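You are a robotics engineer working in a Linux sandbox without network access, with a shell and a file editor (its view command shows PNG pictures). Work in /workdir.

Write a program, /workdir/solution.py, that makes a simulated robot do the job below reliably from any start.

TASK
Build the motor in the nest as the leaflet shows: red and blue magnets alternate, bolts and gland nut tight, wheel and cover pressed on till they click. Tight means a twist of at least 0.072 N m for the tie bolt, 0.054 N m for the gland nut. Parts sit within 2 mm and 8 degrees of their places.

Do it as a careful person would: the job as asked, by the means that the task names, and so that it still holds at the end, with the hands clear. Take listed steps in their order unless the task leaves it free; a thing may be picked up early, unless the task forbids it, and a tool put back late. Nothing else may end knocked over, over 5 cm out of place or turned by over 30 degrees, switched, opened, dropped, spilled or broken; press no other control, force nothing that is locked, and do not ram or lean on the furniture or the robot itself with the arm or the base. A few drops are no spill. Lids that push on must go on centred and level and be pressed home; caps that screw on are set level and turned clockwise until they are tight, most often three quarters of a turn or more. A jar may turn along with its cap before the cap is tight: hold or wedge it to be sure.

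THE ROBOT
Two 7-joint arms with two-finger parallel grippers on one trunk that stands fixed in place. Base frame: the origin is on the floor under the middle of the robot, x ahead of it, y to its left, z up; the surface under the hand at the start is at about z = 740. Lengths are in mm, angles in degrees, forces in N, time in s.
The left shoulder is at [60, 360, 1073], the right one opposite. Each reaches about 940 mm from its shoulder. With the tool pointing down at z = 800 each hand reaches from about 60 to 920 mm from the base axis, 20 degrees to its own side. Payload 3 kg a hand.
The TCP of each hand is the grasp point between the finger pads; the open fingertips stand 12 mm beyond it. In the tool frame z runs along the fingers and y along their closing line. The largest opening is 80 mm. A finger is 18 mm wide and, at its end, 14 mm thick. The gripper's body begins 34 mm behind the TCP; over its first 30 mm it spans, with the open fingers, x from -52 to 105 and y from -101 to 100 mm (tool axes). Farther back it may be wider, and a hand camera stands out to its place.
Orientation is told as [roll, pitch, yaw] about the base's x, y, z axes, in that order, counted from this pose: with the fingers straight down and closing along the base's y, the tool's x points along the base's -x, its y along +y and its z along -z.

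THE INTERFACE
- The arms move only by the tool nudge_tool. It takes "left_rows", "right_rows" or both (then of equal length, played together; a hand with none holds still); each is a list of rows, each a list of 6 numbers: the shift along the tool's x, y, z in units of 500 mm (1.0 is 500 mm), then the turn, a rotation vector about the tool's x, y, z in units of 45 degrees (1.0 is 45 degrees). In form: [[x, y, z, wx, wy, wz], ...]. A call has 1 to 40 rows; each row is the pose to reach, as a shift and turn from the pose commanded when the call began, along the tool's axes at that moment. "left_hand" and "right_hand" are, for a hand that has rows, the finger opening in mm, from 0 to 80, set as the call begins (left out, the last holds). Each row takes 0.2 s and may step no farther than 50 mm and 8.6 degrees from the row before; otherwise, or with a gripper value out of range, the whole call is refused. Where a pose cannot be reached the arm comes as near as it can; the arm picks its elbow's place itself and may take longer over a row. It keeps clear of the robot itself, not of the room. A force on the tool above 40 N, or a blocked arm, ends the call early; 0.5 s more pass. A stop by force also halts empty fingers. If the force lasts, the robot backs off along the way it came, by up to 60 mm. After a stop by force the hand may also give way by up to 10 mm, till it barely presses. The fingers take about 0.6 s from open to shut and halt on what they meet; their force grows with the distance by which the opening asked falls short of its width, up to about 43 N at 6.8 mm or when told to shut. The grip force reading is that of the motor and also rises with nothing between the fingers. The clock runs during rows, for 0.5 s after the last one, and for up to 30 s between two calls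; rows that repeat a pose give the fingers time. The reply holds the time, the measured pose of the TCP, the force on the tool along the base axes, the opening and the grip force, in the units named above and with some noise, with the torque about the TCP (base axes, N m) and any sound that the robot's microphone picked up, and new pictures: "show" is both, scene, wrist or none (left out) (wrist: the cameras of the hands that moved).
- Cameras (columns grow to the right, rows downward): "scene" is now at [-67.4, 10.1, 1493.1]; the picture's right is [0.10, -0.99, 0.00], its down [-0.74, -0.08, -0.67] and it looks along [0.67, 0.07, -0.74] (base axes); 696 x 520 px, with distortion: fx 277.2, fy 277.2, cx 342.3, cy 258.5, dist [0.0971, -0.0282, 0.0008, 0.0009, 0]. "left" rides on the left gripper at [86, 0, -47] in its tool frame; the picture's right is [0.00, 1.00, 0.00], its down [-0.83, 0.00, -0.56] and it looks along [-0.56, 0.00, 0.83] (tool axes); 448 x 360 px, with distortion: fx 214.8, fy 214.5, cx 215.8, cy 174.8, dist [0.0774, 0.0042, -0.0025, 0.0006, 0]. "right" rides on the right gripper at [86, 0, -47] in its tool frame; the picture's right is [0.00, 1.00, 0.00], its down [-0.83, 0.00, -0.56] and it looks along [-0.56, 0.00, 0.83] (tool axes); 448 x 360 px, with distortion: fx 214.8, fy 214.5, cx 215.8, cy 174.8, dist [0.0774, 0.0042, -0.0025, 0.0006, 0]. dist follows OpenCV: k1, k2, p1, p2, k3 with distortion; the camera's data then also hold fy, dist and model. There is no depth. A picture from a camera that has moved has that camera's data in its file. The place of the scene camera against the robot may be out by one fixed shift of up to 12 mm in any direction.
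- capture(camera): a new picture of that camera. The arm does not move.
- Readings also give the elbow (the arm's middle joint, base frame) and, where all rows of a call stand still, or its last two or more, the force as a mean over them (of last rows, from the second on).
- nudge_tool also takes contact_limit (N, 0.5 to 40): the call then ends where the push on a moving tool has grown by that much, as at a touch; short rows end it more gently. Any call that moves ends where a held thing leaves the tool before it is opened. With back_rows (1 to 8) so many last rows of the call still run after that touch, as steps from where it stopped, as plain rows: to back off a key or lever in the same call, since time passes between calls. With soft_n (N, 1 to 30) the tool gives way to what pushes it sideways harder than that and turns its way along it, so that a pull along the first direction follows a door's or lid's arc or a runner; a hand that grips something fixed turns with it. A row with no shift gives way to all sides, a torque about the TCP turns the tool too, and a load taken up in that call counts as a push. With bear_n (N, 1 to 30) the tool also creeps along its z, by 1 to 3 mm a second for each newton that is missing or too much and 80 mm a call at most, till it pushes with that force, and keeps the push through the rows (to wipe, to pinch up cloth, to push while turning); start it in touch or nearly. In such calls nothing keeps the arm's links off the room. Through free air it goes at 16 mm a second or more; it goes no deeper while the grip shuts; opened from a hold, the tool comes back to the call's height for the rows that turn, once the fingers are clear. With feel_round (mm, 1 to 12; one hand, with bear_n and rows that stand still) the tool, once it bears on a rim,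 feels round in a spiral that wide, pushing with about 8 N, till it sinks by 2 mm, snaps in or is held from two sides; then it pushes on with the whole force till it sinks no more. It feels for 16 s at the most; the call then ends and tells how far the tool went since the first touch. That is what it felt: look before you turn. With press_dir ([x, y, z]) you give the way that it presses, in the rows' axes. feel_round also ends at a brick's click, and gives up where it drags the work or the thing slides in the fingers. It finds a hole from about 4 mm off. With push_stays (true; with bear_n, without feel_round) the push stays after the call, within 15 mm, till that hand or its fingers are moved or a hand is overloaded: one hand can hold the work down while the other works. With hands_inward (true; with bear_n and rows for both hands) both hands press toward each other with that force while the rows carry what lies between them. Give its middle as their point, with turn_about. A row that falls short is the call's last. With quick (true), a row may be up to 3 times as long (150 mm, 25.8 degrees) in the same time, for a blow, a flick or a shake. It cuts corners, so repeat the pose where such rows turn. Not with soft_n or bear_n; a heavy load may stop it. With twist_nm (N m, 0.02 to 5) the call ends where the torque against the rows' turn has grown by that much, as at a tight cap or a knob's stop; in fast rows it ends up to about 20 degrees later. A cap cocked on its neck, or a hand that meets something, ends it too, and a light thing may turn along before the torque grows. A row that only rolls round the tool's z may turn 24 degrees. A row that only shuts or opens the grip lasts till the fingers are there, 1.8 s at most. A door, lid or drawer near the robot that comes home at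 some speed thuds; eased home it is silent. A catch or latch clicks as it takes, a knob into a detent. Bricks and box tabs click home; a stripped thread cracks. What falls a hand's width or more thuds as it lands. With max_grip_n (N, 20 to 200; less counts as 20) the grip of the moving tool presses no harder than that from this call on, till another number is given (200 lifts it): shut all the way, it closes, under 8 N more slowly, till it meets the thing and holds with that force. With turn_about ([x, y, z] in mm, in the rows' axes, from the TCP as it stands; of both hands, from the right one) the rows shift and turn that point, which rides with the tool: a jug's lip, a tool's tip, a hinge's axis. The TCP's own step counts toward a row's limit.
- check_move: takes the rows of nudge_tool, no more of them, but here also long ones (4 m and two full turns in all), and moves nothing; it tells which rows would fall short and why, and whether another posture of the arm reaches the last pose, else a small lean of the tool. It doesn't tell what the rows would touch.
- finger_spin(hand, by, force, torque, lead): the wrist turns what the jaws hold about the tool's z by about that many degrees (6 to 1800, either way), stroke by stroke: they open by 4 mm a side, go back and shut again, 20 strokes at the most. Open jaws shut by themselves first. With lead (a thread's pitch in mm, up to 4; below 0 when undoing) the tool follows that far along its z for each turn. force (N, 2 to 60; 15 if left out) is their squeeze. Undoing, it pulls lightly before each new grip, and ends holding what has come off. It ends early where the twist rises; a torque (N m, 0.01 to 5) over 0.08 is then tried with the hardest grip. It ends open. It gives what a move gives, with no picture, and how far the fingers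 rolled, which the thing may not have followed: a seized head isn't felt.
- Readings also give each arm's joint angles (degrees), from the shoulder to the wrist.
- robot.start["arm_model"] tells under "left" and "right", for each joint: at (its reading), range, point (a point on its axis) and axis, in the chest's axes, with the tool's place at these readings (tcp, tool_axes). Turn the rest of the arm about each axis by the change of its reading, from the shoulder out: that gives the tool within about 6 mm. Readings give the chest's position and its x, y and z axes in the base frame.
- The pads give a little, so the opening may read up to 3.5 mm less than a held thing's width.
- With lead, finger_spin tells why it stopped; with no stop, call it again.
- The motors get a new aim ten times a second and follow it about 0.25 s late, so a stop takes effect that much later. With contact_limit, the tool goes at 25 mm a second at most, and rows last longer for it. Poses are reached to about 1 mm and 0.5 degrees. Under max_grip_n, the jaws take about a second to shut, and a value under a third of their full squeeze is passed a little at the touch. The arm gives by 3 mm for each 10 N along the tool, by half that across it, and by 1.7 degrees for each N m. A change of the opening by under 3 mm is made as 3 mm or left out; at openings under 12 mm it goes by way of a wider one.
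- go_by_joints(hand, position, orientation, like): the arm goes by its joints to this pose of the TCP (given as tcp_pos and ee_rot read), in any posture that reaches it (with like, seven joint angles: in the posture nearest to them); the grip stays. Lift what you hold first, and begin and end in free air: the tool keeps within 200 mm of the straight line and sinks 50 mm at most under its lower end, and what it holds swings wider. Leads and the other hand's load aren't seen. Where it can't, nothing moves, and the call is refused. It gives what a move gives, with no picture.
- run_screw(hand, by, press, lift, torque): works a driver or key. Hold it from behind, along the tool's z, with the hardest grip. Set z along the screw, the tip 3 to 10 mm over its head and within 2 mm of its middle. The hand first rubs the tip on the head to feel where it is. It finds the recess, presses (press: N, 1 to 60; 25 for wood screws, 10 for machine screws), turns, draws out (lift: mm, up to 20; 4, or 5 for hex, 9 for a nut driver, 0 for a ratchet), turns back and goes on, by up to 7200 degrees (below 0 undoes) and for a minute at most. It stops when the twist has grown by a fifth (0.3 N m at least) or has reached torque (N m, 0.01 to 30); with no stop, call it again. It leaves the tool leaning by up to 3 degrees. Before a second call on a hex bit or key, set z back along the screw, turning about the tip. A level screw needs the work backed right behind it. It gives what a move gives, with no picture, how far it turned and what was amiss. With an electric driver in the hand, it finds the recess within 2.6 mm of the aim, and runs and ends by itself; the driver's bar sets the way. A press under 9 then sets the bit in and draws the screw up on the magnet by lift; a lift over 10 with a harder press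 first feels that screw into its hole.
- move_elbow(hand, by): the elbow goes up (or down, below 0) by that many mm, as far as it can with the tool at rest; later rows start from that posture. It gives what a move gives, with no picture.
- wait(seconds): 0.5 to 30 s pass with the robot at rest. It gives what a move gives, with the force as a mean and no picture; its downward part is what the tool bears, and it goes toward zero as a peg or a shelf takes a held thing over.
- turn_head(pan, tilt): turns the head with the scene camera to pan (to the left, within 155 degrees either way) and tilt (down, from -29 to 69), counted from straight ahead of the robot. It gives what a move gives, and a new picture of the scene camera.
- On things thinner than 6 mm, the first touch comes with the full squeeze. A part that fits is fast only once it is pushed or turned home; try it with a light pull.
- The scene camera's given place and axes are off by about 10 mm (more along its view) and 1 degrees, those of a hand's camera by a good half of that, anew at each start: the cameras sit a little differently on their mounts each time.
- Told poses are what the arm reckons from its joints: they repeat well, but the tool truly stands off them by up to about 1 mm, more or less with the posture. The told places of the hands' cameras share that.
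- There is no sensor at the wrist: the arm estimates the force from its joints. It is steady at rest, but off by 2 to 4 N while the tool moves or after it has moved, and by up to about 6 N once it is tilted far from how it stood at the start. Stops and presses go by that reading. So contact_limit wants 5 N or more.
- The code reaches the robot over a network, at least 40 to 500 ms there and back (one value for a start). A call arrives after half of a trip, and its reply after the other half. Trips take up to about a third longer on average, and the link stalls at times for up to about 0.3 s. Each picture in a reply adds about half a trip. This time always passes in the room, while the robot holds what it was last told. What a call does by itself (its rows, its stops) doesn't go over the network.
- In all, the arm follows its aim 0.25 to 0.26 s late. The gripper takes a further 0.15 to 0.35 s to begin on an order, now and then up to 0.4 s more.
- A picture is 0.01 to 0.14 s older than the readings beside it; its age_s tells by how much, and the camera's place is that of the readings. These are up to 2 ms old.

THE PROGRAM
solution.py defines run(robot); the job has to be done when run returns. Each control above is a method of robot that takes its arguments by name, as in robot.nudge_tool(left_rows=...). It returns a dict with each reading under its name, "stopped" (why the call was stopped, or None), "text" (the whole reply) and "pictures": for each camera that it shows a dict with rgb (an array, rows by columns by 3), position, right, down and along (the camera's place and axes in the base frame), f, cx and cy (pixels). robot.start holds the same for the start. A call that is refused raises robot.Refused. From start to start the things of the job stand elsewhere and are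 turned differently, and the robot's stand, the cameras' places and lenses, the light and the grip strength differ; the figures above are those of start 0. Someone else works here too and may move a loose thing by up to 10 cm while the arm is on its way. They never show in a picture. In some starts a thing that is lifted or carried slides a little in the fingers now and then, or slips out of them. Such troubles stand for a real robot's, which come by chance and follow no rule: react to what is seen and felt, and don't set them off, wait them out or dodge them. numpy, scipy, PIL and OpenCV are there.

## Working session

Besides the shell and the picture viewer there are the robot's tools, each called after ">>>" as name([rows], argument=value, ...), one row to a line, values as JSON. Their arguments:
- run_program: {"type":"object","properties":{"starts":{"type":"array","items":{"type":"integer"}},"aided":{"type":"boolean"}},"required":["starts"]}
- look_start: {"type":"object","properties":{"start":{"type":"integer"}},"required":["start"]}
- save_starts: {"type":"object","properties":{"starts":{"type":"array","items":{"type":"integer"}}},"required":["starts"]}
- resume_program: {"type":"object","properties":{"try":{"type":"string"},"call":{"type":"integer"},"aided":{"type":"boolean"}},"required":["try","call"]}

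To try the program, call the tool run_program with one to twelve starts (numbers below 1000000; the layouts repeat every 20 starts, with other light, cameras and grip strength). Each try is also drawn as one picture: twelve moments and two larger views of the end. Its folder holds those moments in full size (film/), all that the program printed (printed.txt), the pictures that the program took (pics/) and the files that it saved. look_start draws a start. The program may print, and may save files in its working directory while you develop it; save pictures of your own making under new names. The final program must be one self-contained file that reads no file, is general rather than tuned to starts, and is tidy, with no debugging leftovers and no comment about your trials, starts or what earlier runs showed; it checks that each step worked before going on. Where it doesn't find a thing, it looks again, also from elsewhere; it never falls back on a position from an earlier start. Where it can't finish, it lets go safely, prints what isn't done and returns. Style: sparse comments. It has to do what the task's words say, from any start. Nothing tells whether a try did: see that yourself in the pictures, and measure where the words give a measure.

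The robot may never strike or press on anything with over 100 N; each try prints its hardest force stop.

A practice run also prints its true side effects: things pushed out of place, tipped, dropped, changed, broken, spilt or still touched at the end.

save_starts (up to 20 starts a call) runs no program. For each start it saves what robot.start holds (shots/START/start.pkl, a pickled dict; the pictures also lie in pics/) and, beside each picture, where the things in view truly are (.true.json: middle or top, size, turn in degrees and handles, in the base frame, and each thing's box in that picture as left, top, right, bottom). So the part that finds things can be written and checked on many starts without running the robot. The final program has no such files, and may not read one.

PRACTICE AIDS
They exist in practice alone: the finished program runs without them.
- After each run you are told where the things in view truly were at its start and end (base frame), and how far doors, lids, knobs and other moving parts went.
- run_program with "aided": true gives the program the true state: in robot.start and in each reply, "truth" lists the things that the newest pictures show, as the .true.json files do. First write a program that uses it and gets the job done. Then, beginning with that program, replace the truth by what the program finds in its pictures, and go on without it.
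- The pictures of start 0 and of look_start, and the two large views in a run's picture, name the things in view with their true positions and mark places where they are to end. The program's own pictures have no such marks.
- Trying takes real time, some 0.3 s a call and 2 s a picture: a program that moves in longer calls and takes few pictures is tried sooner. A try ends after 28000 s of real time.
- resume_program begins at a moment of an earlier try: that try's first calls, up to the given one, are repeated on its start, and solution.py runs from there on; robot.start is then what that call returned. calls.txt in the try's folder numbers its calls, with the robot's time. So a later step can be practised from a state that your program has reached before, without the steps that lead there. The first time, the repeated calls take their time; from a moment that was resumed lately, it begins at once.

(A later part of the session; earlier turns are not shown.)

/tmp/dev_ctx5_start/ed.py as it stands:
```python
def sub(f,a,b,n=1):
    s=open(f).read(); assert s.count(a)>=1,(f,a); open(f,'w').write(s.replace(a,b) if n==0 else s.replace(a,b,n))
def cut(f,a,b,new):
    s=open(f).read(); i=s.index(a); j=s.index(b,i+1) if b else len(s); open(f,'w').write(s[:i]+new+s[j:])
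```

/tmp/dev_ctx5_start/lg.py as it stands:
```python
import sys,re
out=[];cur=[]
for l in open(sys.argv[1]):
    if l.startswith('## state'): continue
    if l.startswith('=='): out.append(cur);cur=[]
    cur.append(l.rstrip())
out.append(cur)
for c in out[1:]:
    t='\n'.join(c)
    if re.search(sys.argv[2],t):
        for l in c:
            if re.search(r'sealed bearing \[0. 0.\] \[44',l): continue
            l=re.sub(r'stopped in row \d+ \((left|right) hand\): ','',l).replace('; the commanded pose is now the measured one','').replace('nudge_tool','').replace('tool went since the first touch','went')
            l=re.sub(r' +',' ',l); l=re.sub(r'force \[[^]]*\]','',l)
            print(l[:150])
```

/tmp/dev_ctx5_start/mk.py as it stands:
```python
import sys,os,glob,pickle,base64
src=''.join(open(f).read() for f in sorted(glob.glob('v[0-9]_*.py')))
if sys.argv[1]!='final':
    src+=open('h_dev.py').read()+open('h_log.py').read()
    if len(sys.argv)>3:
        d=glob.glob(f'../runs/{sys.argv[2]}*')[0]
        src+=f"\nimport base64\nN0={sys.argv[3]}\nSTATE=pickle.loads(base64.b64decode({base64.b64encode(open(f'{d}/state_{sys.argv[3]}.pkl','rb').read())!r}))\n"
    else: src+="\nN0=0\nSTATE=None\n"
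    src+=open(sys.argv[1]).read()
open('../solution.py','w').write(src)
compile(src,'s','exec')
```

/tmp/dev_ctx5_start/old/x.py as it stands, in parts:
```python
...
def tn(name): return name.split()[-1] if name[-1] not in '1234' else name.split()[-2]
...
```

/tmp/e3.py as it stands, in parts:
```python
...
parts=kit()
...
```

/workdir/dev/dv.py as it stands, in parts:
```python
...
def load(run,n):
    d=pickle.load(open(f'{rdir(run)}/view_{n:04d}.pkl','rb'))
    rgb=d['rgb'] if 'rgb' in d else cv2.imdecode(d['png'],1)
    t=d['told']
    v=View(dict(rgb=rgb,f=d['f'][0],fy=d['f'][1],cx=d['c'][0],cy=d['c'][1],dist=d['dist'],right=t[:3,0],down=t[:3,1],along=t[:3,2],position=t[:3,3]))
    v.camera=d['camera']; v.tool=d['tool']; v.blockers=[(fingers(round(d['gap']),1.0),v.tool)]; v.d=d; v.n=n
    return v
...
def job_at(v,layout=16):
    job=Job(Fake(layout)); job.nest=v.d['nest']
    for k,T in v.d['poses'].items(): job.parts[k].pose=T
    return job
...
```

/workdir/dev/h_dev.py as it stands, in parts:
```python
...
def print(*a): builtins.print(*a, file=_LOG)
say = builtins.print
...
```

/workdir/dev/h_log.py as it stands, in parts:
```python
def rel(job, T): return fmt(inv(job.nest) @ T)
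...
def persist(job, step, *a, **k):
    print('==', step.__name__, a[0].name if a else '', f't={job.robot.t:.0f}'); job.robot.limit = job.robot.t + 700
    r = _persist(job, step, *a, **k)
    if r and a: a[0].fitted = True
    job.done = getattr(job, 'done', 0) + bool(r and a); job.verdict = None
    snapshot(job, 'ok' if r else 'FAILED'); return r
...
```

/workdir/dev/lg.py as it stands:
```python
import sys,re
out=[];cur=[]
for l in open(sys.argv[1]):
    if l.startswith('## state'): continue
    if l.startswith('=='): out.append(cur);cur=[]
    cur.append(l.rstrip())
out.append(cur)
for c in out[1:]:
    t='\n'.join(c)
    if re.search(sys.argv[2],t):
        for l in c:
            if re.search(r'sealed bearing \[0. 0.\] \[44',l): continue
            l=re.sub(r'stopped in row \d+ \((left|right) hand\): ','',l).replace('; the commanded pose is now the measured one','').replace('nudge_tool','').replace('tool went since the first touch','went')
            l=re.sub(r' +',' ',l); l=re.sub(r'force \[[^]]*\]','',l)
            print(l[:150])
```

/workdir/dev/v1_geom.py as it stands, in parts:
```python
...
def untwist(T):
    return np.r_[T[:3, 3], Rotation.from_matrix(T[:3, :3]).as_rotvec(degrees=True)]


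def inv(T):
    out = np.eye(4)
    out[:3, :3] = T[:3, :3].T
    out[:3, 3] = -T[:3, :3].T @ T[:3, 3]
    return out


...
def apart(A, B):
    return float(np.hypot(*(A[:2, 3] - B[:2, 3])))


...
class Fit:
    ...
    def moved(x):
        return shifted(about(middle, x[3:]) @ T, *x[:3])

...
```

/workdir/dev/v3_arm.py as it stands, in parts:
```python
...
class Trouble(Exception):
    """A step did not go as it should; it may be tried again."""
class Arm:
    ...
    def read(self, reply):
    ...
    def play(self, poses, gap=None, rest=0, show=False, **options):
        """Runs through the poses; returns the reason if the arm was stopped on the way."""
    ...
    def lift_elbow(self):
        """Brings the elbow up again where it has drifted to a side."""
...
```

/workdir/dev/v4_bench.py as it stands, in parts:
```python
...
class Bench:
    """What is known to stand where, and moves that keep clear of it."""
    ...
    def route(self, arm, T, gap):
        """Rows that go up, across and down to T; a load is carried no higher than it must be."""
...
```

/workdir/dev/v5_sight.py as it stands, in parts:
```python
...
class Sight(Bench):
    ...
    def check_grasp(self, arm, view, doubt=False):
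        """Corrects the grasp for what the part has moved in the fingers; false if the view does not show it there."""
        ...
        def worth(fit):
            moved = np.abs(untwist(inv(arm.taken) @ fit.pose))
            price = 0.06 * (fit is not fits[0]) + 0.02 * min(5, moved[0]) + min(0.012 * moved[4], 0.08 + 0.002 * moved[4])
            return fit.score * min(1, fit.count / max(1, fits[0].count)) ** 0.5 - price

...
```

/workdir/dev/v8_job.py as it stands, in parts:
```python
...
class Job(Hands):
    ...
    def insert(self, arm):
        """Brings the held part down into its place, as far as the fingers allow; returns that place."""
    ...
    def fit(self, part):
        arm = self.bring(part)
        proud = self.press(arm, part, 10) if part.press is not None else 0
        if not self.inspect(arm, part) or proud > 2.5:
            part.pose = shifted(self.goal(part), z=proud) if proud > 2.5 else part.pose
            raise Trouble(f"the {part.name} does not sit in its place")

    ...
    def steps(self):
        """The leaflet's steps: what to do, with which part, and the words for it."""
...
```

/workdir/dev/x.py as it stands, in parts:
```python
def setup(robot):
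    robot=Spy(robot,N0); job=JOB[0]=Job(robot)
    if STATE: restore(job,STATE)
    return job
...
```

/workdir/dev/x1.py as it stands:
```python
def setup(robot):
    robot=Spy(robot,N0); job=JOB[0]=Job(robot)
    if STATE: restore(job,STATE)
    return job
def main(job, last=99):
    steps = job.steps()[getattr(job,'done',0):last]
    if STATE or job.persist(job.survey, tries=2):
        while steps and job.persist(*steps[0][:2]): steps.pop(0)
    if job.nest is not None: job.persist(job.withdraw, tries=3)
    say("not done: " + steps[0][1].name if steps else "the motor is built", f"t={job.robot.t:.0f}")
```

```bash
cd /workdir/dev; cat > /tmp/g3.py <<'EOF'
exec(open('/workdir/dev/dv.py').read())
for run,n in (('033_start312',141),('033_start304',381),('029_start271',97),('029_start271',103),('033_start312',143),('033_start304',382)):
    v=load(run,n); job=job_at(v,12); arm=job.arms[v.d['side']=='right']; arm.part=job.parts[v.d['part']]; arm.taken=arm.grasp=g0=v.d['grasp']; arm.told=v.tool; arm.bias=np.zeros(3)
    if n in (143,382): arm.taken=load(run,n-(2 if n==143 else 1)).d['grasp']
    ok=job.check_grasp(arm,v,True); best,rest=job.verdict; print(run,n,arm.part.name,ok,round(best.score,2),best.count,untwist(inv(arm.taken)@arm.grasp))
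    for f in rest: print('     ',round(f.score,2),f.count,untwist(inv(arm.taken)@f.pose).round(1))
EOF
OMP_NUM_THREADS=1 python3 /tmp/g3.py; python3 lg.py ../runs/029_start271/log.txt 'fit rotor' | cut -c1-150
```

```text
033_start312 141 magnet 3 True 0.49 37 [ 0.01 -0.    1.3   0.06 -0.14 -0.02]
      0.64 37 [ 13.   -0.    0.3   0.  -24.7  -0. ]
      0.68 37 [ 13.    0.    0.9   0.1 -27.3  -0. ]
      0.58 37 [ 10.8   0.   -0.   -0.  -21.6   0. ]
      0.36 37 [ 12.   -0.   -1.8   0.  -14.9  -0. ]
      0.41 37 [  9.9  -0.   -0.7   0.  -17.9  -0. ]
      0.36 37 [  6.3   0.   -0.7   0.  -12.   -0. ]
      0.49 37 [ 0.  -0.   1.3  0.1 -0.1 -0. ]
033_start304 381 cover True 0.34 141 [-0.06 -0.27 -0.04 -0.26 -1.01  0.01]
      0.38 139 [ 0.6 -0.4 -1.  -0.1 -1.7  0. ]
      0.4 141 [ 1.4 -0.6 -1.6  0.  -2.3  0.1]
      0.36 132 [ 12.4   0.1   1.3  -0.1 -23.3  -0.1]
      0.48 152 [-1.  -0.5  0.   0.7  7.  -0. ]
      0.42 140 [-0.2 -0.5 -0.5  0.2  2.6  0. ]
      0.34 141 [-0.1 -0.3 -0.  -0.3 -1.   0. ]
029_start271 97 rotor True 0.72 283 [  1.69   0.13  -0.65  -0.01 -10.9    0.03]
      0.72 283 [  2.1   0.2  -0.8   0.  -11.1   0. ]
      0.72 283 [  1.7   0.1  -0.6  -0.  -10.9   0. ]
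      0.52 288 [  8.2   0.1  -4.1  -0.  -15.3  -0. ]
      0.48 282 [  8.1  -0.1  -2.6  -0.2 -17.5   0. ]
      0.64 279 [-2.2 -0.   2.  -0.1 -8.4  0.1]
      0.57 276 [-3.7 -0.   3.3 -0.1 -5.5  0. ]
      0.44 270 [-0.1 -0.1 -0.1  0.5 -0.6  0. ]
029_start271 103 rotor True 0.63 291 [ -1.38  -0.06   1.87   0.16 -10.55   0.02]
      0.63 291 [ -1.4  -0.1   1.9   0.2 -10.6   0. ]
      0.45 287 [  6.    0.1  -1.6   0.4 -18.5  -0.1]
      0.49 293 [  2.8   0.1  -0.4   0.3 -14.7  -0. ]
      0.63 291 [ -2.   -0.1   2.1   0.1 -10.1   0. ]
      0.38 289 [ 12.6  -0.1  -2.9   0.2 -22.    0. ]
      0.56 286 [-1.8 -0.1  2.4 -0.  -6.8  0. ]
      0.35 274 [-0.1 -0.1  1.3  0.4 -1.5 -0. ]
033_start312 143 magnet 3 True 0.77 80 [-1.1  -0.1   1.98  0.24  1.58 -0.02]
      0.58 80 [ 7.  -0.  -0.6  0.1 -7.9 -0. ]
      0.55 80 [ 12.6   0.   -1.7  -0.1 -13.2  -0. ]
      0.56 80 [ 4.7 -0.1  0.1  0.2 -5.8 -0. ]
      0.54 80 [ 10.3   0.   -1.4  -0.  -10.9  -0. ]
      0.77 80 [-1.1 -0.1  2.   0.2  1.6 -0. ]
      0.77 80 [ 2.5 -0.1 -0.1  0.2 -1.5  0. ]
      0.56 78 [-0.1 -0.1  2.4  0.2 -1.5 -0. ]
033_start304 382 cover True 0.5 151 [-1.03 -0.6  -0.04  0.51  6.71 -0.01]
      0.33 140 [ 4.6 -0.2 -2.5  0.6 -8.2  0. ]
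      0.42 139 [ 0.6 -0.4 -0.9 -0.  -0.7  0. ]
      0.4 141 [ 0.1 -0.2 -0.9 -0.6 -2.4  0. ]
      0.34 139 [ 5.6 -0.  -2.9  0.2 -7.   0. ]
      0.42 143 [-0.8 -0.5 -0.1  0.1  3.6 -0. ]
      0.48 149 [-0.7 -0.5 -0.5  0.2  6.2  0. ]
      0.43 139 [-0.  -0.5 -0.6 -0.1 -0.1  0. ]
== fit rotor t=286
 confirm v87 True 0.73 [ 0.09 -0.07 -0.34 -0.34 -0.39 -2.63] (149.2,192.2,-0.1 y52.3 t0.7) TRUE[150, 194, 57] z0..115 y142 t0
 confirm v88 True 0.65 [ 0.23 0.54 -0.42 0.25 0.1 -0.45] (149.3,193.0,-0.5 y51.9 t0.4) TRUE[150, 194, 57] z0..115 y142 t0
 confirm v88 True 0.67 [-0.08 0.31 0.11 0.23 0.01 -0.49] (149.1,192.7,0.0 y51.8 t0.4) TRUE[150, 194, 57] z0..115 y142 t0
 gripped left (-0.5,0.3,93.7 y-30.0 t179.7) lean 0 cost 4 gap 9.4 j [ 11. 56. -14. 68. 15. 57. 16.]
 in hand v92 0.69 0 [ 0.03 -0.09 0.07 0.04 -1.5 0.02] load (2.1,-1.1,60.9 y0.1 t1.5) TRUE[1, 2, 118] z60..176 y90 t0
 [94 ] row 1 (left): touch
 lowered to 40.1 (0.4,0.5,52.1 y-0.3 t0.2) 
 [95 ] the left went: [1.6, 2.5, -2.6]
 in hand v97 0.68 SLID [ 0.2 -0.09 0.07 0.1 1.02 -0.06] load (-12.4,7.9,57.3 y1.1 t9.7) TRUE[-5, 5, 116] z55..176 y94 t10
 in hand v98 0.68 0.68 [ 0.02 -0.09 -0.03 -0.22 -0.19 -0.04] load (1.2,0.7,60.4 y0.6 t0.5) TRUE[0, 3, 119] z62..177 y94 t0
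 [100 ] row 1 (left): touch
 lowered to 38.7 (-0.6,0.5,50.7 y0.1 t0.3) 
 [101 ] the left went: [0.6, -2.3, -2.6]
 in hand v103 0.61 SLID [ 0.49 0.03 0.22 -0.07 -0.26 -0.01] load (-15.7,6.9,59.2 y-1.0 t8.9) TRUE[-9, 5, 117] z56..177 y103 t10
 in hand v104 0.61 0.61 [ 0.06 -0. 0. -0.05 1.23 -0.02] load (-2.3,1.0,60.5 y-0.4 t1.7) TRUE[-1, 2, 118] z60..176 y104 t2
 lowered to 0.1 (0.8,-0.8,12.1 y-0.5 t0.3) 
 inspect v109 False 0.74 [-0.66 -0.56 0.49 -0.33 0.19 11.77] | rival 0.74 (-0.9,-0.9,12.6 y11.6 t0.4) TRUE[0, 1, 69] z12..127 y104 t0 | base None
the rotor does not sit in its place
 confirm v110 True 0.8 [-0.17 -0.48 -0.25 -0.37 0.2 -0.57] (-1.2,-1.8,11.8 y14.2 t0.8) TRUE[0, 1, 69] z12..127 y104 t0
 confirm v111 True 0.72 [ 0.53 0.34 -0.32 0.36 0.08 -0.23] (-0.7,-1.1,11.4 y14.0 t0.6) TRUE[0, 1, 69] z12..127 y104 t0
 confirm v111 True 0.73 [ 0.14 0.32 0.27 0.11 -0.03 -0.3 ] (-1.0,-1.3,12.0 y13.9 t0.7) TRUE[0, 1, 69] z12..127 y104 t0
 gripped left (0.2,-0.1,94.1 y-30.0 t180.0) lean 1 cost 3 gap 9.4 j [ 23. 34. -4. 106. 5. 41. -0.]
 in hand v115 0.67 0 [-0.01 -0.1 0.19 -0.04 -1.73 0.03] load (1.7,-2.1,60.5 y-0.2 t1.7) TRUE[1, 1, 118] z60..175 y90 t0
 lowered to 0.6 (0.4,0.2,12.6 y0.3 t0.1) 
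 inspect v120 True 0.75 [-0.2 0.18 0.35 -0.16 0.08 0.31] | rival 0.75 (-0.3,0.0,12.4 y0.3 t0.2) TRUE[1, 2, 69] z12..127 y90 t0 | base None
```

```bash
cd /workdir/dev; cat > /tmp/e.py <<'EOF'
import sys; sys.path.insert(0,'/workdir/dev')
from ed import *
sub('v5_sight.py','''            price = 0.06 * (fit is not fits[0]) + 0.02 * min(5, moved[0]) + min(0.012 * moved[4], 0.08 + 0.002 * moved[4])
''','''            tipped = min(0.012 * moved[4], 0.08 + 0.002 * moved[4]) * (1 + (fit.score < 0.55))
            price = 0.06 * (fit is not fits[0]) + 0.02 * min(5, moved[0]) + tipped
''')
EOF
python3 /tmp/e.py; cat > x6.py <<'EOF'
DROP=set(); RNG=[None]
_travel=Bench.travel
def travel(job, arm, T, gap=None, **o):
    if arm.part and arm.part.name in DROP and apart(arm.target,T)>60:
        DROP.discard(arm.part.name); arm.lift_elbow()
        rows=job.route(arm,T,arm.gap); k=min(int(RNG[0].integers(2,9)),len(rows)-3)
        arm.play(rows[:k]); part,arm.part=arm.part,None
        arm.play(rows[k:k+2],gap=arm.hold.girth+12)
        part.pose,part.lost=arm.load,True
        raise Trouble(f'DROPPED {part.name} row {k} of {len(rows)} at {rel(job,part.pose)}')
    return _travel(job,arm,T,gap,**o)
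Bench.travel=travel
ODDS=dict(flange=.3,bearing=.2,rotor=.5,magnet=.25,ring=.6,stator=.5,washer=.5,shield=.4,bolt=.45,driver=.5,board=.6,wheel=.3,cover=.5,nut=.5)
def run(robot):
  try:
    job=setup(robot); RNG[0]=np.random.default_rng(int(robot.start['pictures']['scene']['rgb'].astype(int).sum()))
    DROP.update(k for k in job.parts if RNG[0].random()<ODDS[tn(k)]); say('drops:',', '.join(k for k in job.parts if k in DROP))
    job.persist(job.survey,tries=2); failed=[]
    for step,part,_ in job.steps():
        if part.name in failed or step.__name__ in ('tighten','put_away') and 'driver' in failed: continue
        try: ok=job.persist(step,part,tries=5)
        except RuntimeError: ok=False; print('TIME LIMIT')
        except Exception as e: ok=False; traceback.print_exc(file=_LOG); say('ERR',repr(e))
        if not ok:
            part=job.parts['driver'] if step.__name__=='tighten' else part
            failed.append(part.name); say('FAILED',part.name,f't={job.robot.t:.0f}')
            if part.name in ('flange','rotor','stator','shield','cover'): break
            job.persist(job.withdraw,tries=2)
            if part.lost: part.pose=None
    job.persist(job.withdraw,tries=2); say('end',failed,f't={job.robot.t:.0f}')
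  except Exception as e: traceback.print_exc(file=_LOG); say('ERR',repr(e))
EOF
sed -i 's/job.robot.t + 700/job.robot.t + 450/' h_log.py; cat x1.py x6.py > x.py; python3 mk.py x.py
```

```text
(no output)
```

>>> run_program(starts=[322,323,326,327,328,329,331,334,336,337,338,339], aided=true)

```text
start 322: the program ran to its end; ended at 542 s after 195 calls; force stops 0; side effects: none; picture: runs/036_start322/film.png
truly, at the start (base frame, mm): front flange middle [860.0, -36.0, 747.0], turned 23.0 degrees; wound stator middle [614.0, 393.0, 766.0], turned 19.0 degrees; rear shield middle [443.0, 85.0, 752.0], turned -21.0 degrees; slotted rotor middle [755.0, 418.0, 797.0], turned 124.0 degrees; sealed bearing middle [800.0, 161.0, 761.0], turned -90.0 degrees; sealed bearing middle [800.0, 219.0, 761.0], turned -90.0 degrees; balance ring middle [800.0, 277.0, 761.0], turned -90.0 degrees; preload washer middle [799.0, 335.0, 758.0], turned -94.0 degrees; red magnet middle [670.0, -166.0, 759.0], turned -90.0 degrees; blue magnet middle [670.0, -238.0, 759.0], turned -90.0 degrees; red magnet middle [670.0, -202.0, 759.0], turned -90.0 degrees; blue magnet middle [670.0, -274.0, 759.0], turned -90.0 degrees; hall board middle [685.0, -360.0, 761.0], turned -90.0 degrees; tie bolt middle [825.0, -177.0, 779.0], turned -90.0 degrees; tie bolt middle [825.0, -213.0, 779.0], turned -90.0 degrees; tie bolt middle [825.0, -249.0, 779.0], turned -90.0 degrees
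truly, at the end (base frame, mm): front flange middle [862.0, -57.0, 747.0], turned -1.0 degrees; wound stator middle [614.0, 393.0, 766.0], turned 19.0 degrees; rear shield middle [443.0, 85.0, 752.0], turned -21.0 degrees; slotted rotor middle [755.0, 418.0, 797.0], turned 124.0 degrees; sealed bearing middle [800.0, 161.0, 761.0], turned -90.0 degrees; sealed bearing middle [800.0, 219.0, 761.0], turned -90.0 degrees; balance ring middle [800.0, 277.0, 761.0], turned -90.0 degrees; preload washer middle [799.0, 335.0, 758.0], turned -94.0 degrees; red magnet middle [670.0, -166.0, 759.0], turned -90.0 degrees; blue magnet middle [670.0, -238.0, 759.0], turned -90.0 degrees; red magnet middle [670.0, -202.0, 759.0], turned -90.0 degrees; blue magnet middle [670.0, -274.0, 759.0], turned -90.0 degrees; hall board middle [685.0, -360.0, 761.0], turned -90.0 degrees; tie bolt middle [825.0, -177.0, 779.0], turned -90.0 degrees; tie bolt middle [825.0, -213.0, 779.0], turned -90.0 degrees; tie bolt middle [825.0, -249.0, 779.0], turned -90.0 degrees
drops: rotor, magnet 1, magnet 4, balance ring, washer, bolt 2, hall board, wheel
FAILED flange t=525
end ['flange'] t=542

start 323: the program ran to its end; ended at 687 s after 174 calls; force stops 0; side effects: none; picture: runs/036_start323/film.png
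truly, at the start (base frame, mm): front flange middle [745.0, 54.0, 747.0], turned -174.0 degrees; wound stator middle [770.0, 483.0, 766.0], turned 69.0 degrees; rear shield middle [493.0, 400.0, 752.0], turned 144.0 degrees; slotted rotor middle [565.0, 24.0, 803.0], turned -96.0 degrees; sealed bearing middle [700.0, 211.0, 761.0], turned -90.0 degrees; sealed bearing middle [700.0, 269.0, 761.0], turned -90.0 degrees; balance ring middle [700.0, 327.0, 761.0], turned -90.0 degrees; preload washer middle [701.0, 384.0, 758.0], turned -90.0 degrees; red magnet middle [570.0, -116.0, 759.0], turned -90.0 degrees; blue magnet middle [570.0, -188.0, 759.0], turned -90.0 degrees; red magnet middle [570.0, -152.0, 759.0], turned -90.0 degrees; blue magnet middle [570.0, -224.0, 759.0], turned -90.0 degrees; hall board middle [585.0, -310.0, 761.0], turned -90.0 degrees; tie bolt middle [725.0, -91.0, 779.0], turned -90.0 degrees; tie bolt middle [725.0, -127.0, 779.0], turned -90.0 degrees; tie bolt middle [725.0, -163.0, 779.0], turned -90.0 degrees
truly, at the end (base frame, mm): front flange middle [614.0, 4.0, 789.0], turned -93.0 degrees; wound stator middle [770.0, 483.0, 766.0], turned 69.0 degrees; rear shield middle [493.0, 400.0, 752.0], turned 144.0 degrees; slotted rotor middle [565.0, 24.0, 803.0], turned -96.0 degrees; sealed bearing middle [700.0, 211.0, 761.0], turned -90.0 degrees; sealed bearing middle [700.0, 269.0, 761.0], turned -90.0 degrees; balance ring middle [700.0, 327.0, 761.0], turned -90.0 degrees; red magnet middle [570.0, -116.0, 759.0], turned -90.0 degrees; blue magnet middle [570.0, -188.0, 759.0], turned -90.0 degrees; red magnet middle [570.0, -152.0, 759.0], turned -90.0 degrees; blue magnet middle [570.0, -224.0, 759.0], turned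 -90.0 degrees; hall board middle [585.0, -310.0, 761.0], turned -90.0 degrees; tie bolt middle [725.0, -91.0, 779.0], turned -90.0 degrees; tie bolt middle [725.0, -127.0, 779.0], turned -90.0 degrees; tie bolt middle [725.0, -163.0, 779.0], turned -90.0 degrees; tie bolt middle [725.0, -199.0, 779.0], turned -90.0 degrees
truly, parts that move: way bar (green end pushed in: it drives in; red: o slides from -5 (shut) to 5 (open) mm: 5 at the start, 5 to 5 on the way, 5 at the end; electric cross screwdriver shaft turns from 0 (shut) to 360 (open) degrees: 0 at the start, 0 to 0 on the way, 0 at the end
drops: flange, rotor, magnet 1, balance ring, washer, bolt 2, bolt 3, driver, hall board, wheel, cover
FAILED flange t=674
end ['flange'] t=687

start 326: the program ran to its end; ended at 498 s after 135 calls; force stops 0; side effects: none; picture: runs/036_start326/film.png
truly, at the start (base frame, mm): front flange middle [732.0, 419.0, 747.0], turned -8.0 degrees; wound stator middle [521.0, 296.0, 766.0], turned 133.0 degrees; rear shield middle [365.0, 402.0, 752.0], turned -51.0 degrees; slotted rotor middle [814.0, 367.0, 797.0], turned -44.0 degrees; sealed bearing middle [650.0, 261.0, 761.0], turned -90.0 degrees; sealed bearing middle [650.0, 319.0, 761.0], turned -90.0 degrees; balance ring middle [650.0, 377.0, 761.0], turned -90.0 degrees; preload washer middle [650.0, 436.0, 758.0], turned -77.0 degrees; red magnet middle [520.0, -66.0, 759.0], turned -90.0 degrees; blue magnet middle [520.0, -138.0, 759.0], turned -90.0 degrees; red magnet middle [520.0, -102.0, 759.0], turned -90.0 degrees; blue magnet middle [520.0, -174.0, 759.0], turned -90.0 degrees; hall board middle [535.0, -260.0, 761.0], turned -90.0 degrees; tie bolt middle [675.0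, -41.0, 779.0], turned -90.0 degrees; tie bolt middle [675.0, -77.0, 779.0], turned -90.0 degrees; tie bolt middle [675.0, -113.0, 779.0], turned -90.0 degrees
truly, at the end (base frame, mm): front flange middle [570.0, 50.0, 784.0], turned -90.0 degrees; wound stator middle [521.0, 296.0, 766.0], turned 133.0 degrees; rear shield middle [365.0, 402.0, 752.0], turned -51.0 degrees; slotted rotor middle [775.0, 163.0, 756.0], turned -37.0 degrees; sealed bearing middle [570.0, 50.0, 788.0], turned -105.0 degrees; sealed bearing middle [649.0, 319.0, 761.0], turned -84.0 degrees; balance ring middle [650.0, 377.0, 761.0], turned -90.0 degrees; preload washer middle [650.0, 436.0, 758.0], turned -77.0 degrees; red magnet middle [520.0, -66.0, 759.0], turned -90.0 degrees; blue magnet middle [520.0, -138.0, 759.0], turned -90.0 degrees; red magnet middle [520.0, -102.0, 759.0], turned -90.0 degrees; blue magnet middle [520.0, -174.0, 759.0], turned -90.0 degrees; hall board middle [535.0, -260.0, 761.0], turned -90.0 degrees; tie bolt middle [675.0, -41.0, 779.0], turned -90.0 degrees; tie bolt middle [675.0, -77.0, 779.0], turned -90.0 degrees; tie bolt middle [675.0, -113.0, 779.0], turned -90.0 degrees
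drops: flange, rotor, magnet 1, magnet 3, magnet 4, balance ring, stator, bolt 2, hall board
FAILED rotor t=480
end ['rotor'] t=498

start 327: the program ran to its end; ended at 808 s after 217 calls; force stops 1, the hardest at 40 N; side effects: bm rotor on the floor; picture: runs/036_start327/film.png
truly, at the start (base frame, mm): front flange middle [728.0, 173.0, 747.0], turned -111.0 degrees; wound stator middle [447.0, -13.0, 766.0], turned -12.0 degrees; rear shield middle [718.0, 383.0, 752.0], turned 88.0 degrees; slotted rotor middle [682.0, 14.0, 797.0], turned 161.0 degrees; sealed bearing middle [650.0, 211.0, 761.0], turned -90.0 degrees; sealed bearing middle [650.0, 269.0, 761.0], turned -90.0 degrees; balance ring middle [650.0, 327.0, 761.0], turned -90.0 degrees; preload washer middle [650.0, 385.0, 758.0], turned -90.0 degrees; red magnet middle [520.0, -116.0, 759.0], turned -90.0 degrees; blue magnet middle [520.0, -188.0, 759.0], turned -90.0 degrees; red magnet middle [520.0, -152.0, 759.0], turned -90.0 degrees; blue magnet middle [520.0, -224.0, 759.0], turned -90.0 degrees; hall board middle [535.0, -310.0, 761.0], turned -90.0 degrees; tie bolt middle [675.0, -91.0, 779.0], turned -90.0 degrees; tie bolt middle [675.0, -127.0, 779.0], turned -90.0 degrees; tie bolt middle [675.0, -163.0, 779.0], turned -90.0 degrees
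truly, at the end (base frame, mm): front flange middle [570.0, 0.0, 784.0], turned -90.0 degrees; wound stator middle [447.0, -13.0, 766.0], turned -12.0 degrees; rear shield middle [718.0, 383.0, 752.0], turned 88.0 degrees; sealed bearing middle [570.0, 0.0, 788.0], turned -104.0 degrees; sealed bearing middle [650.0, 269.0, 761.0], turned -90.0 degrees; balance ring middle [650.0, 327.0, 761.0], turned -90.0 degrees; preload washer middle [650.0, 385.0, 758.0], turned -90.0 degrees; red magnet middle [520.0, -116.0, 759.0], turned -90.0 degrees; blue magnet middle [520.0, -188.0, 759.0], turned -90.0 degrees; red magnet middle [520.0, -152.0, 759.0], turned -90.0 degrees; blue magnet middle [520.0, -224.0, 759.0], turned -90.0 degrees; hall board middle [535.0, -310.0, 761.0], turned -90.0 degrees; tie bolt middle [675.0, -91.0, 779.0], turned -90.0 degrees; tie bolt middle [675.0, -127.0, 779.0], turned -90.0 degrees; tie bolt middle [675.0, -163.0, 779.0], turned -90.0 degrees; tie bolt middle [675.0, -199.0, 779.0], turned -90.0 degrees
truly, parts that move: way bar (green end pushed in: it drives in; red: o slides from -5 (shut) to 5 (open) mm: 5 at the start, 5 to 5 on the way, 5 at the end
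drops: front bearing, rotor, magnet 2, magnet 3, balance ring, bolt 2, driver, cover
FAILED rotor t=803
end ['rotor'] t=808

start 328: the program ran to its end; ended at 1489 s after 422 calls; force stops 0; side effects: none; picture: runs/036_start328/film.png
truly, at the start (base frame, mm): front flange middle [571.0, 22.0, 747.0], turned 102.0 degrees; wound stator middle [483.0, 374.0, 766.0], turned 86.0 degrees; rear shield middle [633.0, 241.0, 752.0], turned -130.0 degrees; slotted rotor middle [847.0, 305.0, 797.0], turned -102.0 degrees; sealed bearing middle [750.0, 261.0, 761.0], turned -90.0 degrees; sealed bearing middle [750.0, 319.0, 761.0], turned -90.0 degrees; balance ring middle [750.0, 377.0, 761.0], turned -90.0 degrees; preload washer middle [750.0, 435.0, 758.0], turned -90.0 degrees; red magnet middle [620.0, -66.0, 759.0], turned -90.0 degrees; blue magnet middle [620.0, -138.0, 759.0], turned -90.0 degrees; red magnet middle [620.0, -102.0, 759.0], turned -90.0 degrees; blue magnet middle [620.0, -174.0, 759.0], turned -90.0 degrees; hall board middle [635.0, -260.0, 761.0], turned -90.0 degrees; tie bolt middle [775.0, -41.0, 779.0], turned -90.0 degrees; tie bolt middle [775.0, -77.0, 779.0], turned -90.0 degrees; tie bolt middle [775.0, -113.0, 779.0], turned -90.0 degrees
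truly, at the end (base frame, mm): front flange middle [670.0, 50.0, 784.0], turned 91.0 degrees; wound stator middle [668.0, 50.0, 814.0], turned -90.0 degrees; rear shield middle [670.0, 50.0, 849.0], turned -90.0 degrees; tie bolt middle [693.0, 74.0, 819.0], turned 78.0 degrees; tie bolt middle [646.0, 73.0, 819.0], turned 43.0 degrees; tie bolt middle [647.0, 26.0, 819.0], turned 147.0 degrees; tie bolt middle [694.0, 27.0, 819.0], turned -56.0 degrees; encoder cover middle [670.0, 50.0, 866.0], turned -37.0 degrees; gland nut middle [670.0, 50.0, 885.0], turned -75.0 degrees
drops: magnet 4, shield, bolt 2, cover
end [] t=1489

start 329: the program ran to its end; ended at 4076 s after 1147 calls; force stops 6, the hardest at 40 N; side effects: none; picture: runs/036_start329/film.png
truly, at the start (base frame, mm): front flange middle [432.0, 396.0, 747.0], turned 0.0 degrees; wound stator middle [493.0, 283.0, 766.0], turned 150.0 degrees; rear shield middle [595.0, 463.0, 752.0], turned -99.0 degrees; slotted rotor middle [455.0, 85.0, 797.0], turned -26.0 degrees; sealed bearing middle [700.0, 311.0, 761.0], turned -90.0 degrees; sealed bearing middle [700.0, 368.0, 761.0], turned -88.0 degrees; balance ring middle [700.0, 427.0, 761.0], turned -90.0 degrees; preload washer middle [700.0, 485.0, 758.0], turned -90.0 degrees; red magnet middle [570.0, -16.0, 759.0], turned -90.0 degrees; blue magnet middle [570.0, -88.0, 759.0], turned -90.0 degrees; red magnet middle [570.0, -52.0, 759.0], turned -90.0 degrees; blue magnet middle [570.0, -124.0, 759.0], turned -90.0 degrees; hall board middle [585.0, -210.0, 761.0], turned -90.0 degrees; tie bolt middle [725.0, 9.0, 779.0], turned -90.0 degrees; tie bolt middle [725.0, -27.0, 779.0], turned -90.0 degrees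; tie bolt middle [725.0, -63.0, 779.0], turned -90.0 degrees
truly, at the end (base frame, mm): front flange middle [700.0, 175.0, 810.0], turned -138.0 degrees; wound stator middle [715.0, 161.0, 788.0], turned -48.0 degrees; rear shield middle [729.0, 143.0, 762.0], turned -48.0 degrees; slotted rotor middle [714.0, 158.0, 785.0], turned -142.0 degrees; balance ring middle [610.0, 320.0, 744.0], turned 116.0 degrees; hall board middle [622.0, 101.0, 784.0], turned -89.0 degrees; tie bolt middle [687.0, 155.0, 769.0], turned -2.0 degrees; tie bolt middle [711.0, 127.0, 798.0], turned -49.0 degrees; encoder wheel middle [621.0, 101.0, 787.0], turned -137.0 degrees; encoder cover middle [549.0, 259.0, 756.0], turned 176.0 degrees; gland nut middle [533.0, 160.0, 748.0], turned -125.0 degrees; cross screwdriver middle [720.0, -294.0, 841.0], turned -90.0 degrees; electric cross screwdriver middle [721.0, -207.0, 899.0], turned -90.0 degrees
truly, parts that move: way bar (green end pushed in: it drives in; red: o slides from -5 (shut) to 5 (open) mm: 5 at the start, 5 to 5 on the way, 5 at the end; electric cross screwdriver shaft turns from 0 (shut) to 360 (open) degrees: -0 at the start, -3865.1 to -0 on the way, -3865.1 at the end
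drops: flange, magnet 3, magnet 4, balance ring, stator, washer, bolt 3, cover, gland nut
FAILED balance ring t=1300
FAILED washer t=1818
FAILED driver t=2688
FAILED hall board t=3159
FAILED wheel t=3616
FAILED cover t=4070
end ['balance ring', 'washer', 'driver', 'hall board', 'wheel', 'cover'] t=4076

start 331: the program ran to its end; ended at 2216 s after 644 calls; force stops 0; side effects: none; picture: runs/036_start331/film.png
truly, at the start (base frame, mm): front flange middle [570.0, 337.0, 747.0], turned -144.0 degrees; wound stator middle [521.0, 110.0, 766.0], turned -104.0 degrees; rear shield middle [447.0, 473.0, 752.0], turned 45.0 degrees; slotted rotor middle [819.0, 342.0, 797.0], turned 142.0 degrees; sealed bearing middle [750.0, 361.0, 761.0], turned -90.0 degrees; sealed bearing middle [750.0, 419.0, 761.0], turned -90.0 degrees; balance ring middle [750.0, 477.0, 761.0], turned -90.0 degrees; preload washer middle [750.0, 535.0, 758.0], turned -90.0 degrees; red magnet middle [620.0, 34.0, 759.0], turned -90.0 degrees; blue magnet middle [620.0, -38.0, 759.0], turned -90.0 degrees; red magnet middle [620.0, -2.0, 759.0], turned -90.0 degrees; blue magnet middle [620.0, -74.0, 759.0], turned -90.0 degrees; hall board middle [635.0, -160.0, 761.0], turned -90.0 degrees; tie bolt middle [775.0, 59.0, 779.0], turned -90.0 degrees; tie bolt middle [775.0, 23.0, 779.0], turned -90.0 degrees; tie bolt middle [775.0, -13.0, 779.0], turned -90.0 degrees
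truly, at the end (base frame, mm): front flange middle [670.0, 150.0, 784.0], turned -180.0 degrees; wound stator middle [668.0, 149.0, 814.0], turned -90.0 degrees; rear shield middle [670.0, 149.0, 849.0], turned 1.0 degrees; tie bolt middle [693.0, 173.0, 819.0], turned 41.0 degrees; tie bolt middle [646.0, 173.0, 819.0], turned 107.0 degrees; tie bolt middle [646.0, 126.0, 819.0], turned 134.0 degrees; tie bolt middle [693.0, 126.0, 819.0], turned 154.0 degrees; encoder cover middle [670.0, 149.0, 866.0], turned -88.0 degrees; gland nut middle [670.0, 149.0, 885.0], turned 149.0 degrees
truly, parts that move: way bar (green end pushed in: it drives in; red: o slides from -5 (shut) to 5 (open) mm: 5 at the start, 5 to 5 on the way, 5 at the end; electric cross screwdriver shaft turns from 0 (shut) to 360 (open) degrees: 0 at the start, 0 to 0 on the way, 0 at the end
drops: rotor, magnet 1, magnet 2, balance ring, stator, washer, bolt 1, bolt 3, driver, wheel
end [] t=2216

start 334: the program ran to its end; ended at 3012 s after 867 calls; force stops 0; side effects: none; picture: runs/036_start334/film.png
truly, at the start (base frame, mm): front flange middle [508.0, 1.0, 747.0], turned -64.0 degrees; wound stator middle [778.0, 342.0, 766.0], turned 19.0 degrees; rear shield middle [410.0, -9.0, 752.0], turned 140.0 degrees; slotted rotor middle [432.0, 333.0, 797.0], turned 156.0 degrees; sealed bearing middle [700.0, 211.0, 761.0], turned -90.0 degrees; sealed bearing middle [700.0, 269.0, 761.0], turned -90.0 degrees; balance ring middle [700.0, 327.0, 761.0], turned -88.0 degrees; preload washer middle [700.0, 385.0, 758.0], turned -90.0 degrees; red magnet middle [570.0, -116.0, 759.0], turned -90.0 degrees; blue magnet middle [570.0, -188.0, 759.0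], turned -90.0 degrees; red magnet middle [570.0, -152.0, 759.0], turned -90.0 degrees; blue magnet middle [570.0, -224.0, 759.0], turned -90.0 degrees; hall board middle [585.0, -310.0, 761.0], turned -90.0 degrees; tie bolt middle [725.0, -91.0, 779.0], turned -90.0 degrees; tie bolt middle [725.0, -127.0, 779.0], turned -90.0 degrees; tie bolt middle [725.0, -163.0, 779.0], turned -90.0 degrees
truly, at the end (base frame, mm): front flange middle [620.0, 0.0, 784.0], turned -90.0 degrees; wound stator middle [618.0, 0.0, 814.0], turned -90.0 degrees; rear shield middle [620.0, 0.0, 849.0], turned 90.0 degrees; tie bolt middle [750.0, 10.0, 743.0], turned -12.0 degrees; tie bolt middle [597.0, 23.0, 819.0], turned 106.0 degrees; tie bolt middle [596.0, -24.0, 819.0], turned -15.0 degrees; tie bolt middle [643.0, -24.0, 819.0], turned 166.0 degrees; encoder wheel middle [620.0, -1.0, 864.0], turned 40.0 degrees; encoder cover middle [620.0, 0.0, 866.0], turned 108.0 degrees; gland nut middle [620.0, 0.0, 885.0], turned 2.0 degrees; electric cross screwdriver middle [719.0, -305.0, 899.0], turned -90.0 degrees; cross screwdriver middle [720.0, -394.0, 841.0], turned -90.0 degrees; way bar (green end pushed in: it drives in; red: o middle [714.0, -306.0, 848.0], slid to 5.0 (shut -5.0, open 5.0)
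truly, parts that move: electric cross screwdriver shaft turns from 0 (shut) to 360 (open) degrees: 0 at the start, -11.9 to 0 on the way, -11.9 at the end; way bar (green end pushed in: it drives in; red: o slides from -5 (shut) to 5 (open) mm: 5 at the start, 5 to 5 on the way, 5 at the end
drops: rotor, magnet 1, balance ring, washer, shield, bolt 1, bolt 3, bolt 4, hall board
FAILED washer t=1204
FAILED bolt 1 t=1776
end ['washer', 'bolt 1'] t=3012

start 336: the program ran to its end; ended at 2313 s after 705 calls; force stops 1, the hardest at 40 N; side effects: none; picture: runs/036_start336/film.png
truly, at the start (base frame, mm): front flange middle [412.0, 68.0, 747.0], turned -48.0 degrees; wound stator middle [429.0, -134.0, 766.0], turned 120.0 degrees; rear shield middle [508.0, 291.0, 752.0], turned -47.0 degrees; slotted rotor middle [725.0, 112.0, 797.0], turned 91.0 degrees; sealed bearing middle [650.0, 161.0, 761.0], turned -90.0 degrees; sealed bearing middle [650.0, 219.0, 761.0], turned -90.0 degrees; balance ring middle [650.0, 277.0, 761.0], turned -90.0 degrees; preload washer middle [650.0, 335.0, 758.0], turned -90.0 degrees; red magnet middle [520.0, -166.0, 759.0], turned -90.0 degrees; blue magnet middle [520.0, -238.0, 759.0], turned -90.0 degrees; red magnet middle [520.0, -202.0, 759.0], turned -90.0 degrees; blue magnet middle [520.0, -274.0, 759.0], turned -90.0 degrees; hall board middle [535.0, -360.0, 761.0], turned -90.0 degrees; tie bolt middle [675.0, -141.0, 779.0], turned -90.0 degrees; tie bolt middle [675.0, -177.0, 779.0], turned -90.0 degrees; tie bolt middle [675.0, -213.0, 779.0], turned -90.0 degrees
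truly, at the end (base frame, mm): front flange middle [570.0, -50.0, 784.0], turned 1.0 degrees; wound stator middle [568.0, -50.0, 814.0], turned -89.0 degrees; rear shield middle [571.0, -51.0, 849.0], turned -89.0 degrees; slotted rotor middle [570.0, -50.0, 809.0], turned 92.0 degrees; preload washer middle [570.0, -50.0, 846.0], turned -122.0 degrees; hall board middle [439.0, -206.0, 744.0], turned 133.0 degrees; tie bolt middle [649.0, -54.0, 743.0], turned -178.0 degrees; tie bolt middle [546.0, -27.0, 819.0], turned 91.0 degrees; tie bolt middle [547.0, -74.0, 819.0], turned 153.0 degrees; tie bolt middle [594.0, -73.0, 819.0], turned 127.0 degrees; encoder wheel middle [570.0, -50.0, 864.0], turned 157.0 degrees; encoder cover middle [571.0, -51.0, 866.0], turned 134.0 degrees; gland nut middle [571.0, -51.0, 885.0], turned 70.0 degrees; electric cross screwdriver middle [672.0, -357.0, 899.0], turned -90.0 degrees; cross screwdriver middle [670.0, -444.0, 841.0], turned -90.0 degrees; way bar (green end pushed in: it drives in; red: o middle [666.0, -357.0, 849.0], slid to 5.0 (shut -5.0, open 5.0)
truly, parts that move: way bar (green end pushed in: it drives in; red: o slides from -5 (shut) to 5 (open) mm: 5 at the start, 5 to 5 on the way, 5 at the end
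drops: flange, magnet 1, balance ring, stator, shield, bolt 1, hall board, wheel
FAILED bolt 1 t=1521
FAILED hall board t=2039
end ['bolt 1', 'hall board'] t=2313

start 337: the program ran to its end; ended at 800 s after 217 calls; force stops 0; side effects: none; picture: runs/036_start337/film.png
truly, at the start (base frame, mm): front flange middle [599.0, 475.0, 747.0], turned 33.0 degrees; wound stator middle [578.0, 301.0, 766.0], turned -71.0 degrees; rear shield middle [519.0, 179.0, 752.0], turned 71.0 degrees; slotted rotor middle [765.0, 254.0, 797.0], turned -22.0 degrees; sealed bearing middle [700.0, 361.0, 761.0], turned -90.0 degrees; sealed bearing middle [700.0, 419.0, 761.0], turned -90.0 degrees; balance ring middle [700.0, 477.0, 761.0], turned -90.0 degrees; preload washer middle [700.0, 535.0, 758.0], turned -90.0 degrees; red magnet middle [570.0, 34.0, 759.0], turned -90.0 degrees; blue magnet middle [570.0, -38.0, 759.0], turned -90.0 degrees; red magnet middle [570.0, -2.0, 759.0], turned -90.0 degrees; blue magnet middle [570.0, -74.0, 759.0], turned -90.0 degrees; hall board middle [585.0, -160.0, 761.0], turned -90.0 degrees; tie bolt middle [725.0, 59.0, 779.0], turned -90.0 degrees; tie bolt middle [725.0, 23.0, 779.0], turned -90.0 degrees; tie bolt middle [725.0, -13.0, 779.0], turned -90.0 degrees
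truly, at the end (base frame, mm): front flange middle [620.0, 150.0, 784.0], turned 0.0 degrees; wound stator middle [578.0, 301.0, 766.0], turned -71.0 degrees; rear shield middle [519.0, 179.0, 752.0], turned 71.0 degrees; slotted rotor middle [824.0, 165.0, 757.0], turned 175.0 degrees; sealed bearing middle [620.0, 149.0, 788.0], turned -105.0 degrees; sealed bearing middle [700.0, 419.0, 761.0], turned -90.0 degrees; balance ring middle [700.0, 477.0, 761.0], turned -90.0 degrees; preload washer middle [700.0, 535.0, 758.0], turned -90.0 degrees; red magnet middle [570.0, 34.0, 759.0], turned -90.0 degrees; blue magnet middle [570.0, -38.0, 759.0], turned -90.0 degrees; red magnet middle [570.0, -2.0, 759.0], turned -90.0 degrees; blue magnet middle [570.0, -74.0, 759.0], turned -90.0 degrees; hall board middle [585.0, -160.0, 761.0], turned -90.0 degrees; tie bolt middle [725.0, 59.0, 779.0], turned -90.0 degrees; tie bolt middle [725.0, 23.0, 779.0], turned -90.0 degrees; tie bolt middle [725.0, -13.0, 779.0], turned -90.0 degrees
truly, parts that move: way bar (green end pushed in: it drives in; red: o slides from -5 (shut) to 5 (open) mm: 5 at the start, 5 to 5 on the way, 5 at the end
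drops: flange, rotor, balance ring, stator, bolt 3, driver, cover, gland nut
FAILED rotor t=796
end ['rotor'] t=800

start 338: the program ran to its end; ended at 1897 s after 555 calls; force stops 1, the hardest at 40 N; side effects: none; picture: runs/036_start338/film.png
truly, at the start (base frame, mm): front flange middle [567.0, 583.0, 747.0], turned -62.0 degrees; wound stator middle [472.0, 69.0, 766.0], turned 175.0 degrees; rear shield middle [748.0, 504.0, 752.0], turned -163.0 degrees; slotted rotor middle [666.0, 193.0, 801.0], turned 47.0 degrees; sealed bearing middle [650.0, 311.0, 761.0], turned -90.0 degrees; sealed bearing middle [650.0, 369.0, 761.0], turned -90.0 degrees; balance ring middle [650.0, 427.0, 761.0], turned -90.0 degrees; preload washer middle [650.0, 485.0, 758.0], turned -90.0 degrees; red magnet middle [520.0, -16.0, 759.0], turned -90.0 degrees; blue magnet middle [520.0, -88.0, 759.0], turned -90.0 degrees; red magnet middle [520.0, -52.0, 759.0], turned -90.0 degrees; blue magnet middle [520.0, -124.0, 759.0], turned -90.0 degrees; hall board middle [535.0, -210.0, 761.0], turned -90.0 degrees; tie bolt middle [675.0, 9.0, 779.0], turned -90.0 degrees; tie bolt middle [675.0, -27.0, 779.0], turned -90.0 degrees; tie bolt middle [675.0, -63.0, 779.0], turned -90.0 degrees
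truly, at the end (base frame, mm): front flange middle [570.0, 100.0, 784.0], turned -90.0 degrees; wound stator middle [568.0, 99.0, 814.0], turned -90.0 degrees; rear shield middle [570.0, 99.0, 849.0], turned 179.0 degrees; tie bolt middle [594.0, 123.0, 819.0], turned -128.0 degrees; tie bolt middle [547.0, 123.0, 819.0], turned 104.0 degrees; tie bolt middle [547.0, 76.0, 819.0], turned -180.0 degrees; tie bolt middle [594.0, 76.0, 819.0], turned 144.0 degrees; encoder wheel middle [570.0, 99.0, 864.0], turned 55.0 degrees; encoder cover middle [570.0, 99.0, 866.0], turned -178.0 degrees; gland nut middle [570.0, 99.0, 885.0], turned 141.0 degrees; cross screwdriver middle [670.0, -294.0, 841.0], turned -90.0 degrees; electric cross screwdriver middle [668.0, -207.0, 899.0], turned -90.0 degrees; way bar (green end pushed in: it drives in; red: o middle [664.0, -207.0, 848.0], slid to 5.0 (shut -5.0, open 5.0)
truly, parts that move: way bar (green end pushed in: it drives in; red: o slides from -5 (shut) to 5 (open) mm: 5 at the start, 5 to 5 on the way, 5 at the end; electric cross screwdriver shaft turns from 0 (shut) to 360 (open) degrees: 0 at the start, -6553.9 to 0 on the way, -6553.9 at the end
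drops: flange, front bearing, magnet 3, balance ring, rear bearing, washer, bolt 1, bolt 2, bolt 3, driver
end [] t=1896

start 339: the program ran to its end; ended at 582 s after 147 calls; force stops 0; side effects: bm tools power is still touched; picture: runs/036_start339/film.png
truly, at the start (base frame, mm): front flange middle [848.0, 358.0, 747.0], turned 18.0 degrees; wound stator middle [444.0, -18.0, 766.0], turned 124.0 degrees; rear shield middle [767.0, 180.0, 752.0], turned -5.0 degrees; slotted rotor middle [726.0, 14.0, 797.0], turned 109.0 degrees; sealed bearing middle [700.0, 211.0, 761.0], turned -90.0 degrees; sealed bearing middle [700.0, 269.0, 761.0], turned -90.0 degrees; balance ring middle [700.0, 327.0, 761.0], turned -90.0 degrees; preload washer middle [700.0, 385.0, 758.0], turned -90.0 degrees; red magnet middle [570.0, -116.0, 759.0], turned -90.0 degrees; blue magnet middle [570.0, -188.0, 759.0], turned -90.0 degrees; red magnet middle [570.0, -152.0, 759.0], turned -90.0 degrees; blue magnet middle [570.0, -224.0, 759.0], turned -90.0 degrees; hall board middle [585.0, -310.0, 761.0], turned -90.0 degrees; tie bolt middle [725.0, -91.0, 779.0], turned -90.0 degrees; tie bolt middle [725.0, -127.0, 779.0], turned -90.0 degrees; tie bolt middle [725.0, -163.0, 779.0], turned -90.0 degrees
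truly, at the end (base frame, mm): front flange middle [620.0, 0.0, 784.0], turned 0.0 degrees; wound stator middle [444.0, -18.0, 766.0], turned 124.0 degrees; rear shield middle [767.0, 180.0, 752.0], turned -5.0 degrees; slotted rotor middle [726.0, 14.0, 797.0], turned 109.0 degrees; sealed bearing middle [649.0, 76.0, 744.0], turned -97.0 degrees; sealed bearing middle [700.0, 269.0, 761.0], turned -90.0 degrees; balance ring middle [700.0, 327.0, 761.0], turned -90.0 degrees; preload washer middle [700.0, 385.0, 758.0], turned -90.0 degrees; hall board middle [585.0, -310.0, 761.0], turned -90.0 degrees; encoder wheel middle [467.0, -399.0, 745.0], turned -97.0 degrees; encoder cover middle [535.0, 104.0, 756.0], turned 98.0 degrees; gland nut middle [410.0, -115.0, 748.0], turned 22.0 degrees; electric cross screwdriver middle [605.0, 139.0, 954.0], turned -27.0 degrees; way bar (green end pushed in: it drives in; red: o middle [628.0, 94.0, 947.0], slid to 5.0 (shut -5.0, open 5.0); electric cross screwdriver shaft middle [660.0, 53.0, 938.0], turned to 0.0 degrees (shut 0.0, open 360.0); motor leaflet middle [956.0, -72.0, 873.0], turned -96.0 degrees
truly, parts that move: way bar (green end pushed in: it drives in; red: o slides from -5 (shut) to 5 (open) mm: 5 at the start, 5 to 5 on the way, 5 at the end; electric cross screwdriver shaft turns from 0 (shut) to 360 (open) degrees: 0 at the start, 0 to 0 on the way, 0 at the end
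drops: front bearing, magnet 1, balance ring, stator, shield, bolt 1, bolt 2, bolt 4, driver, hall board, gland nut
FAILED front bearing t=582
FAILED rotor t=582
end ['front bearing', 'rotor'] t=582
```

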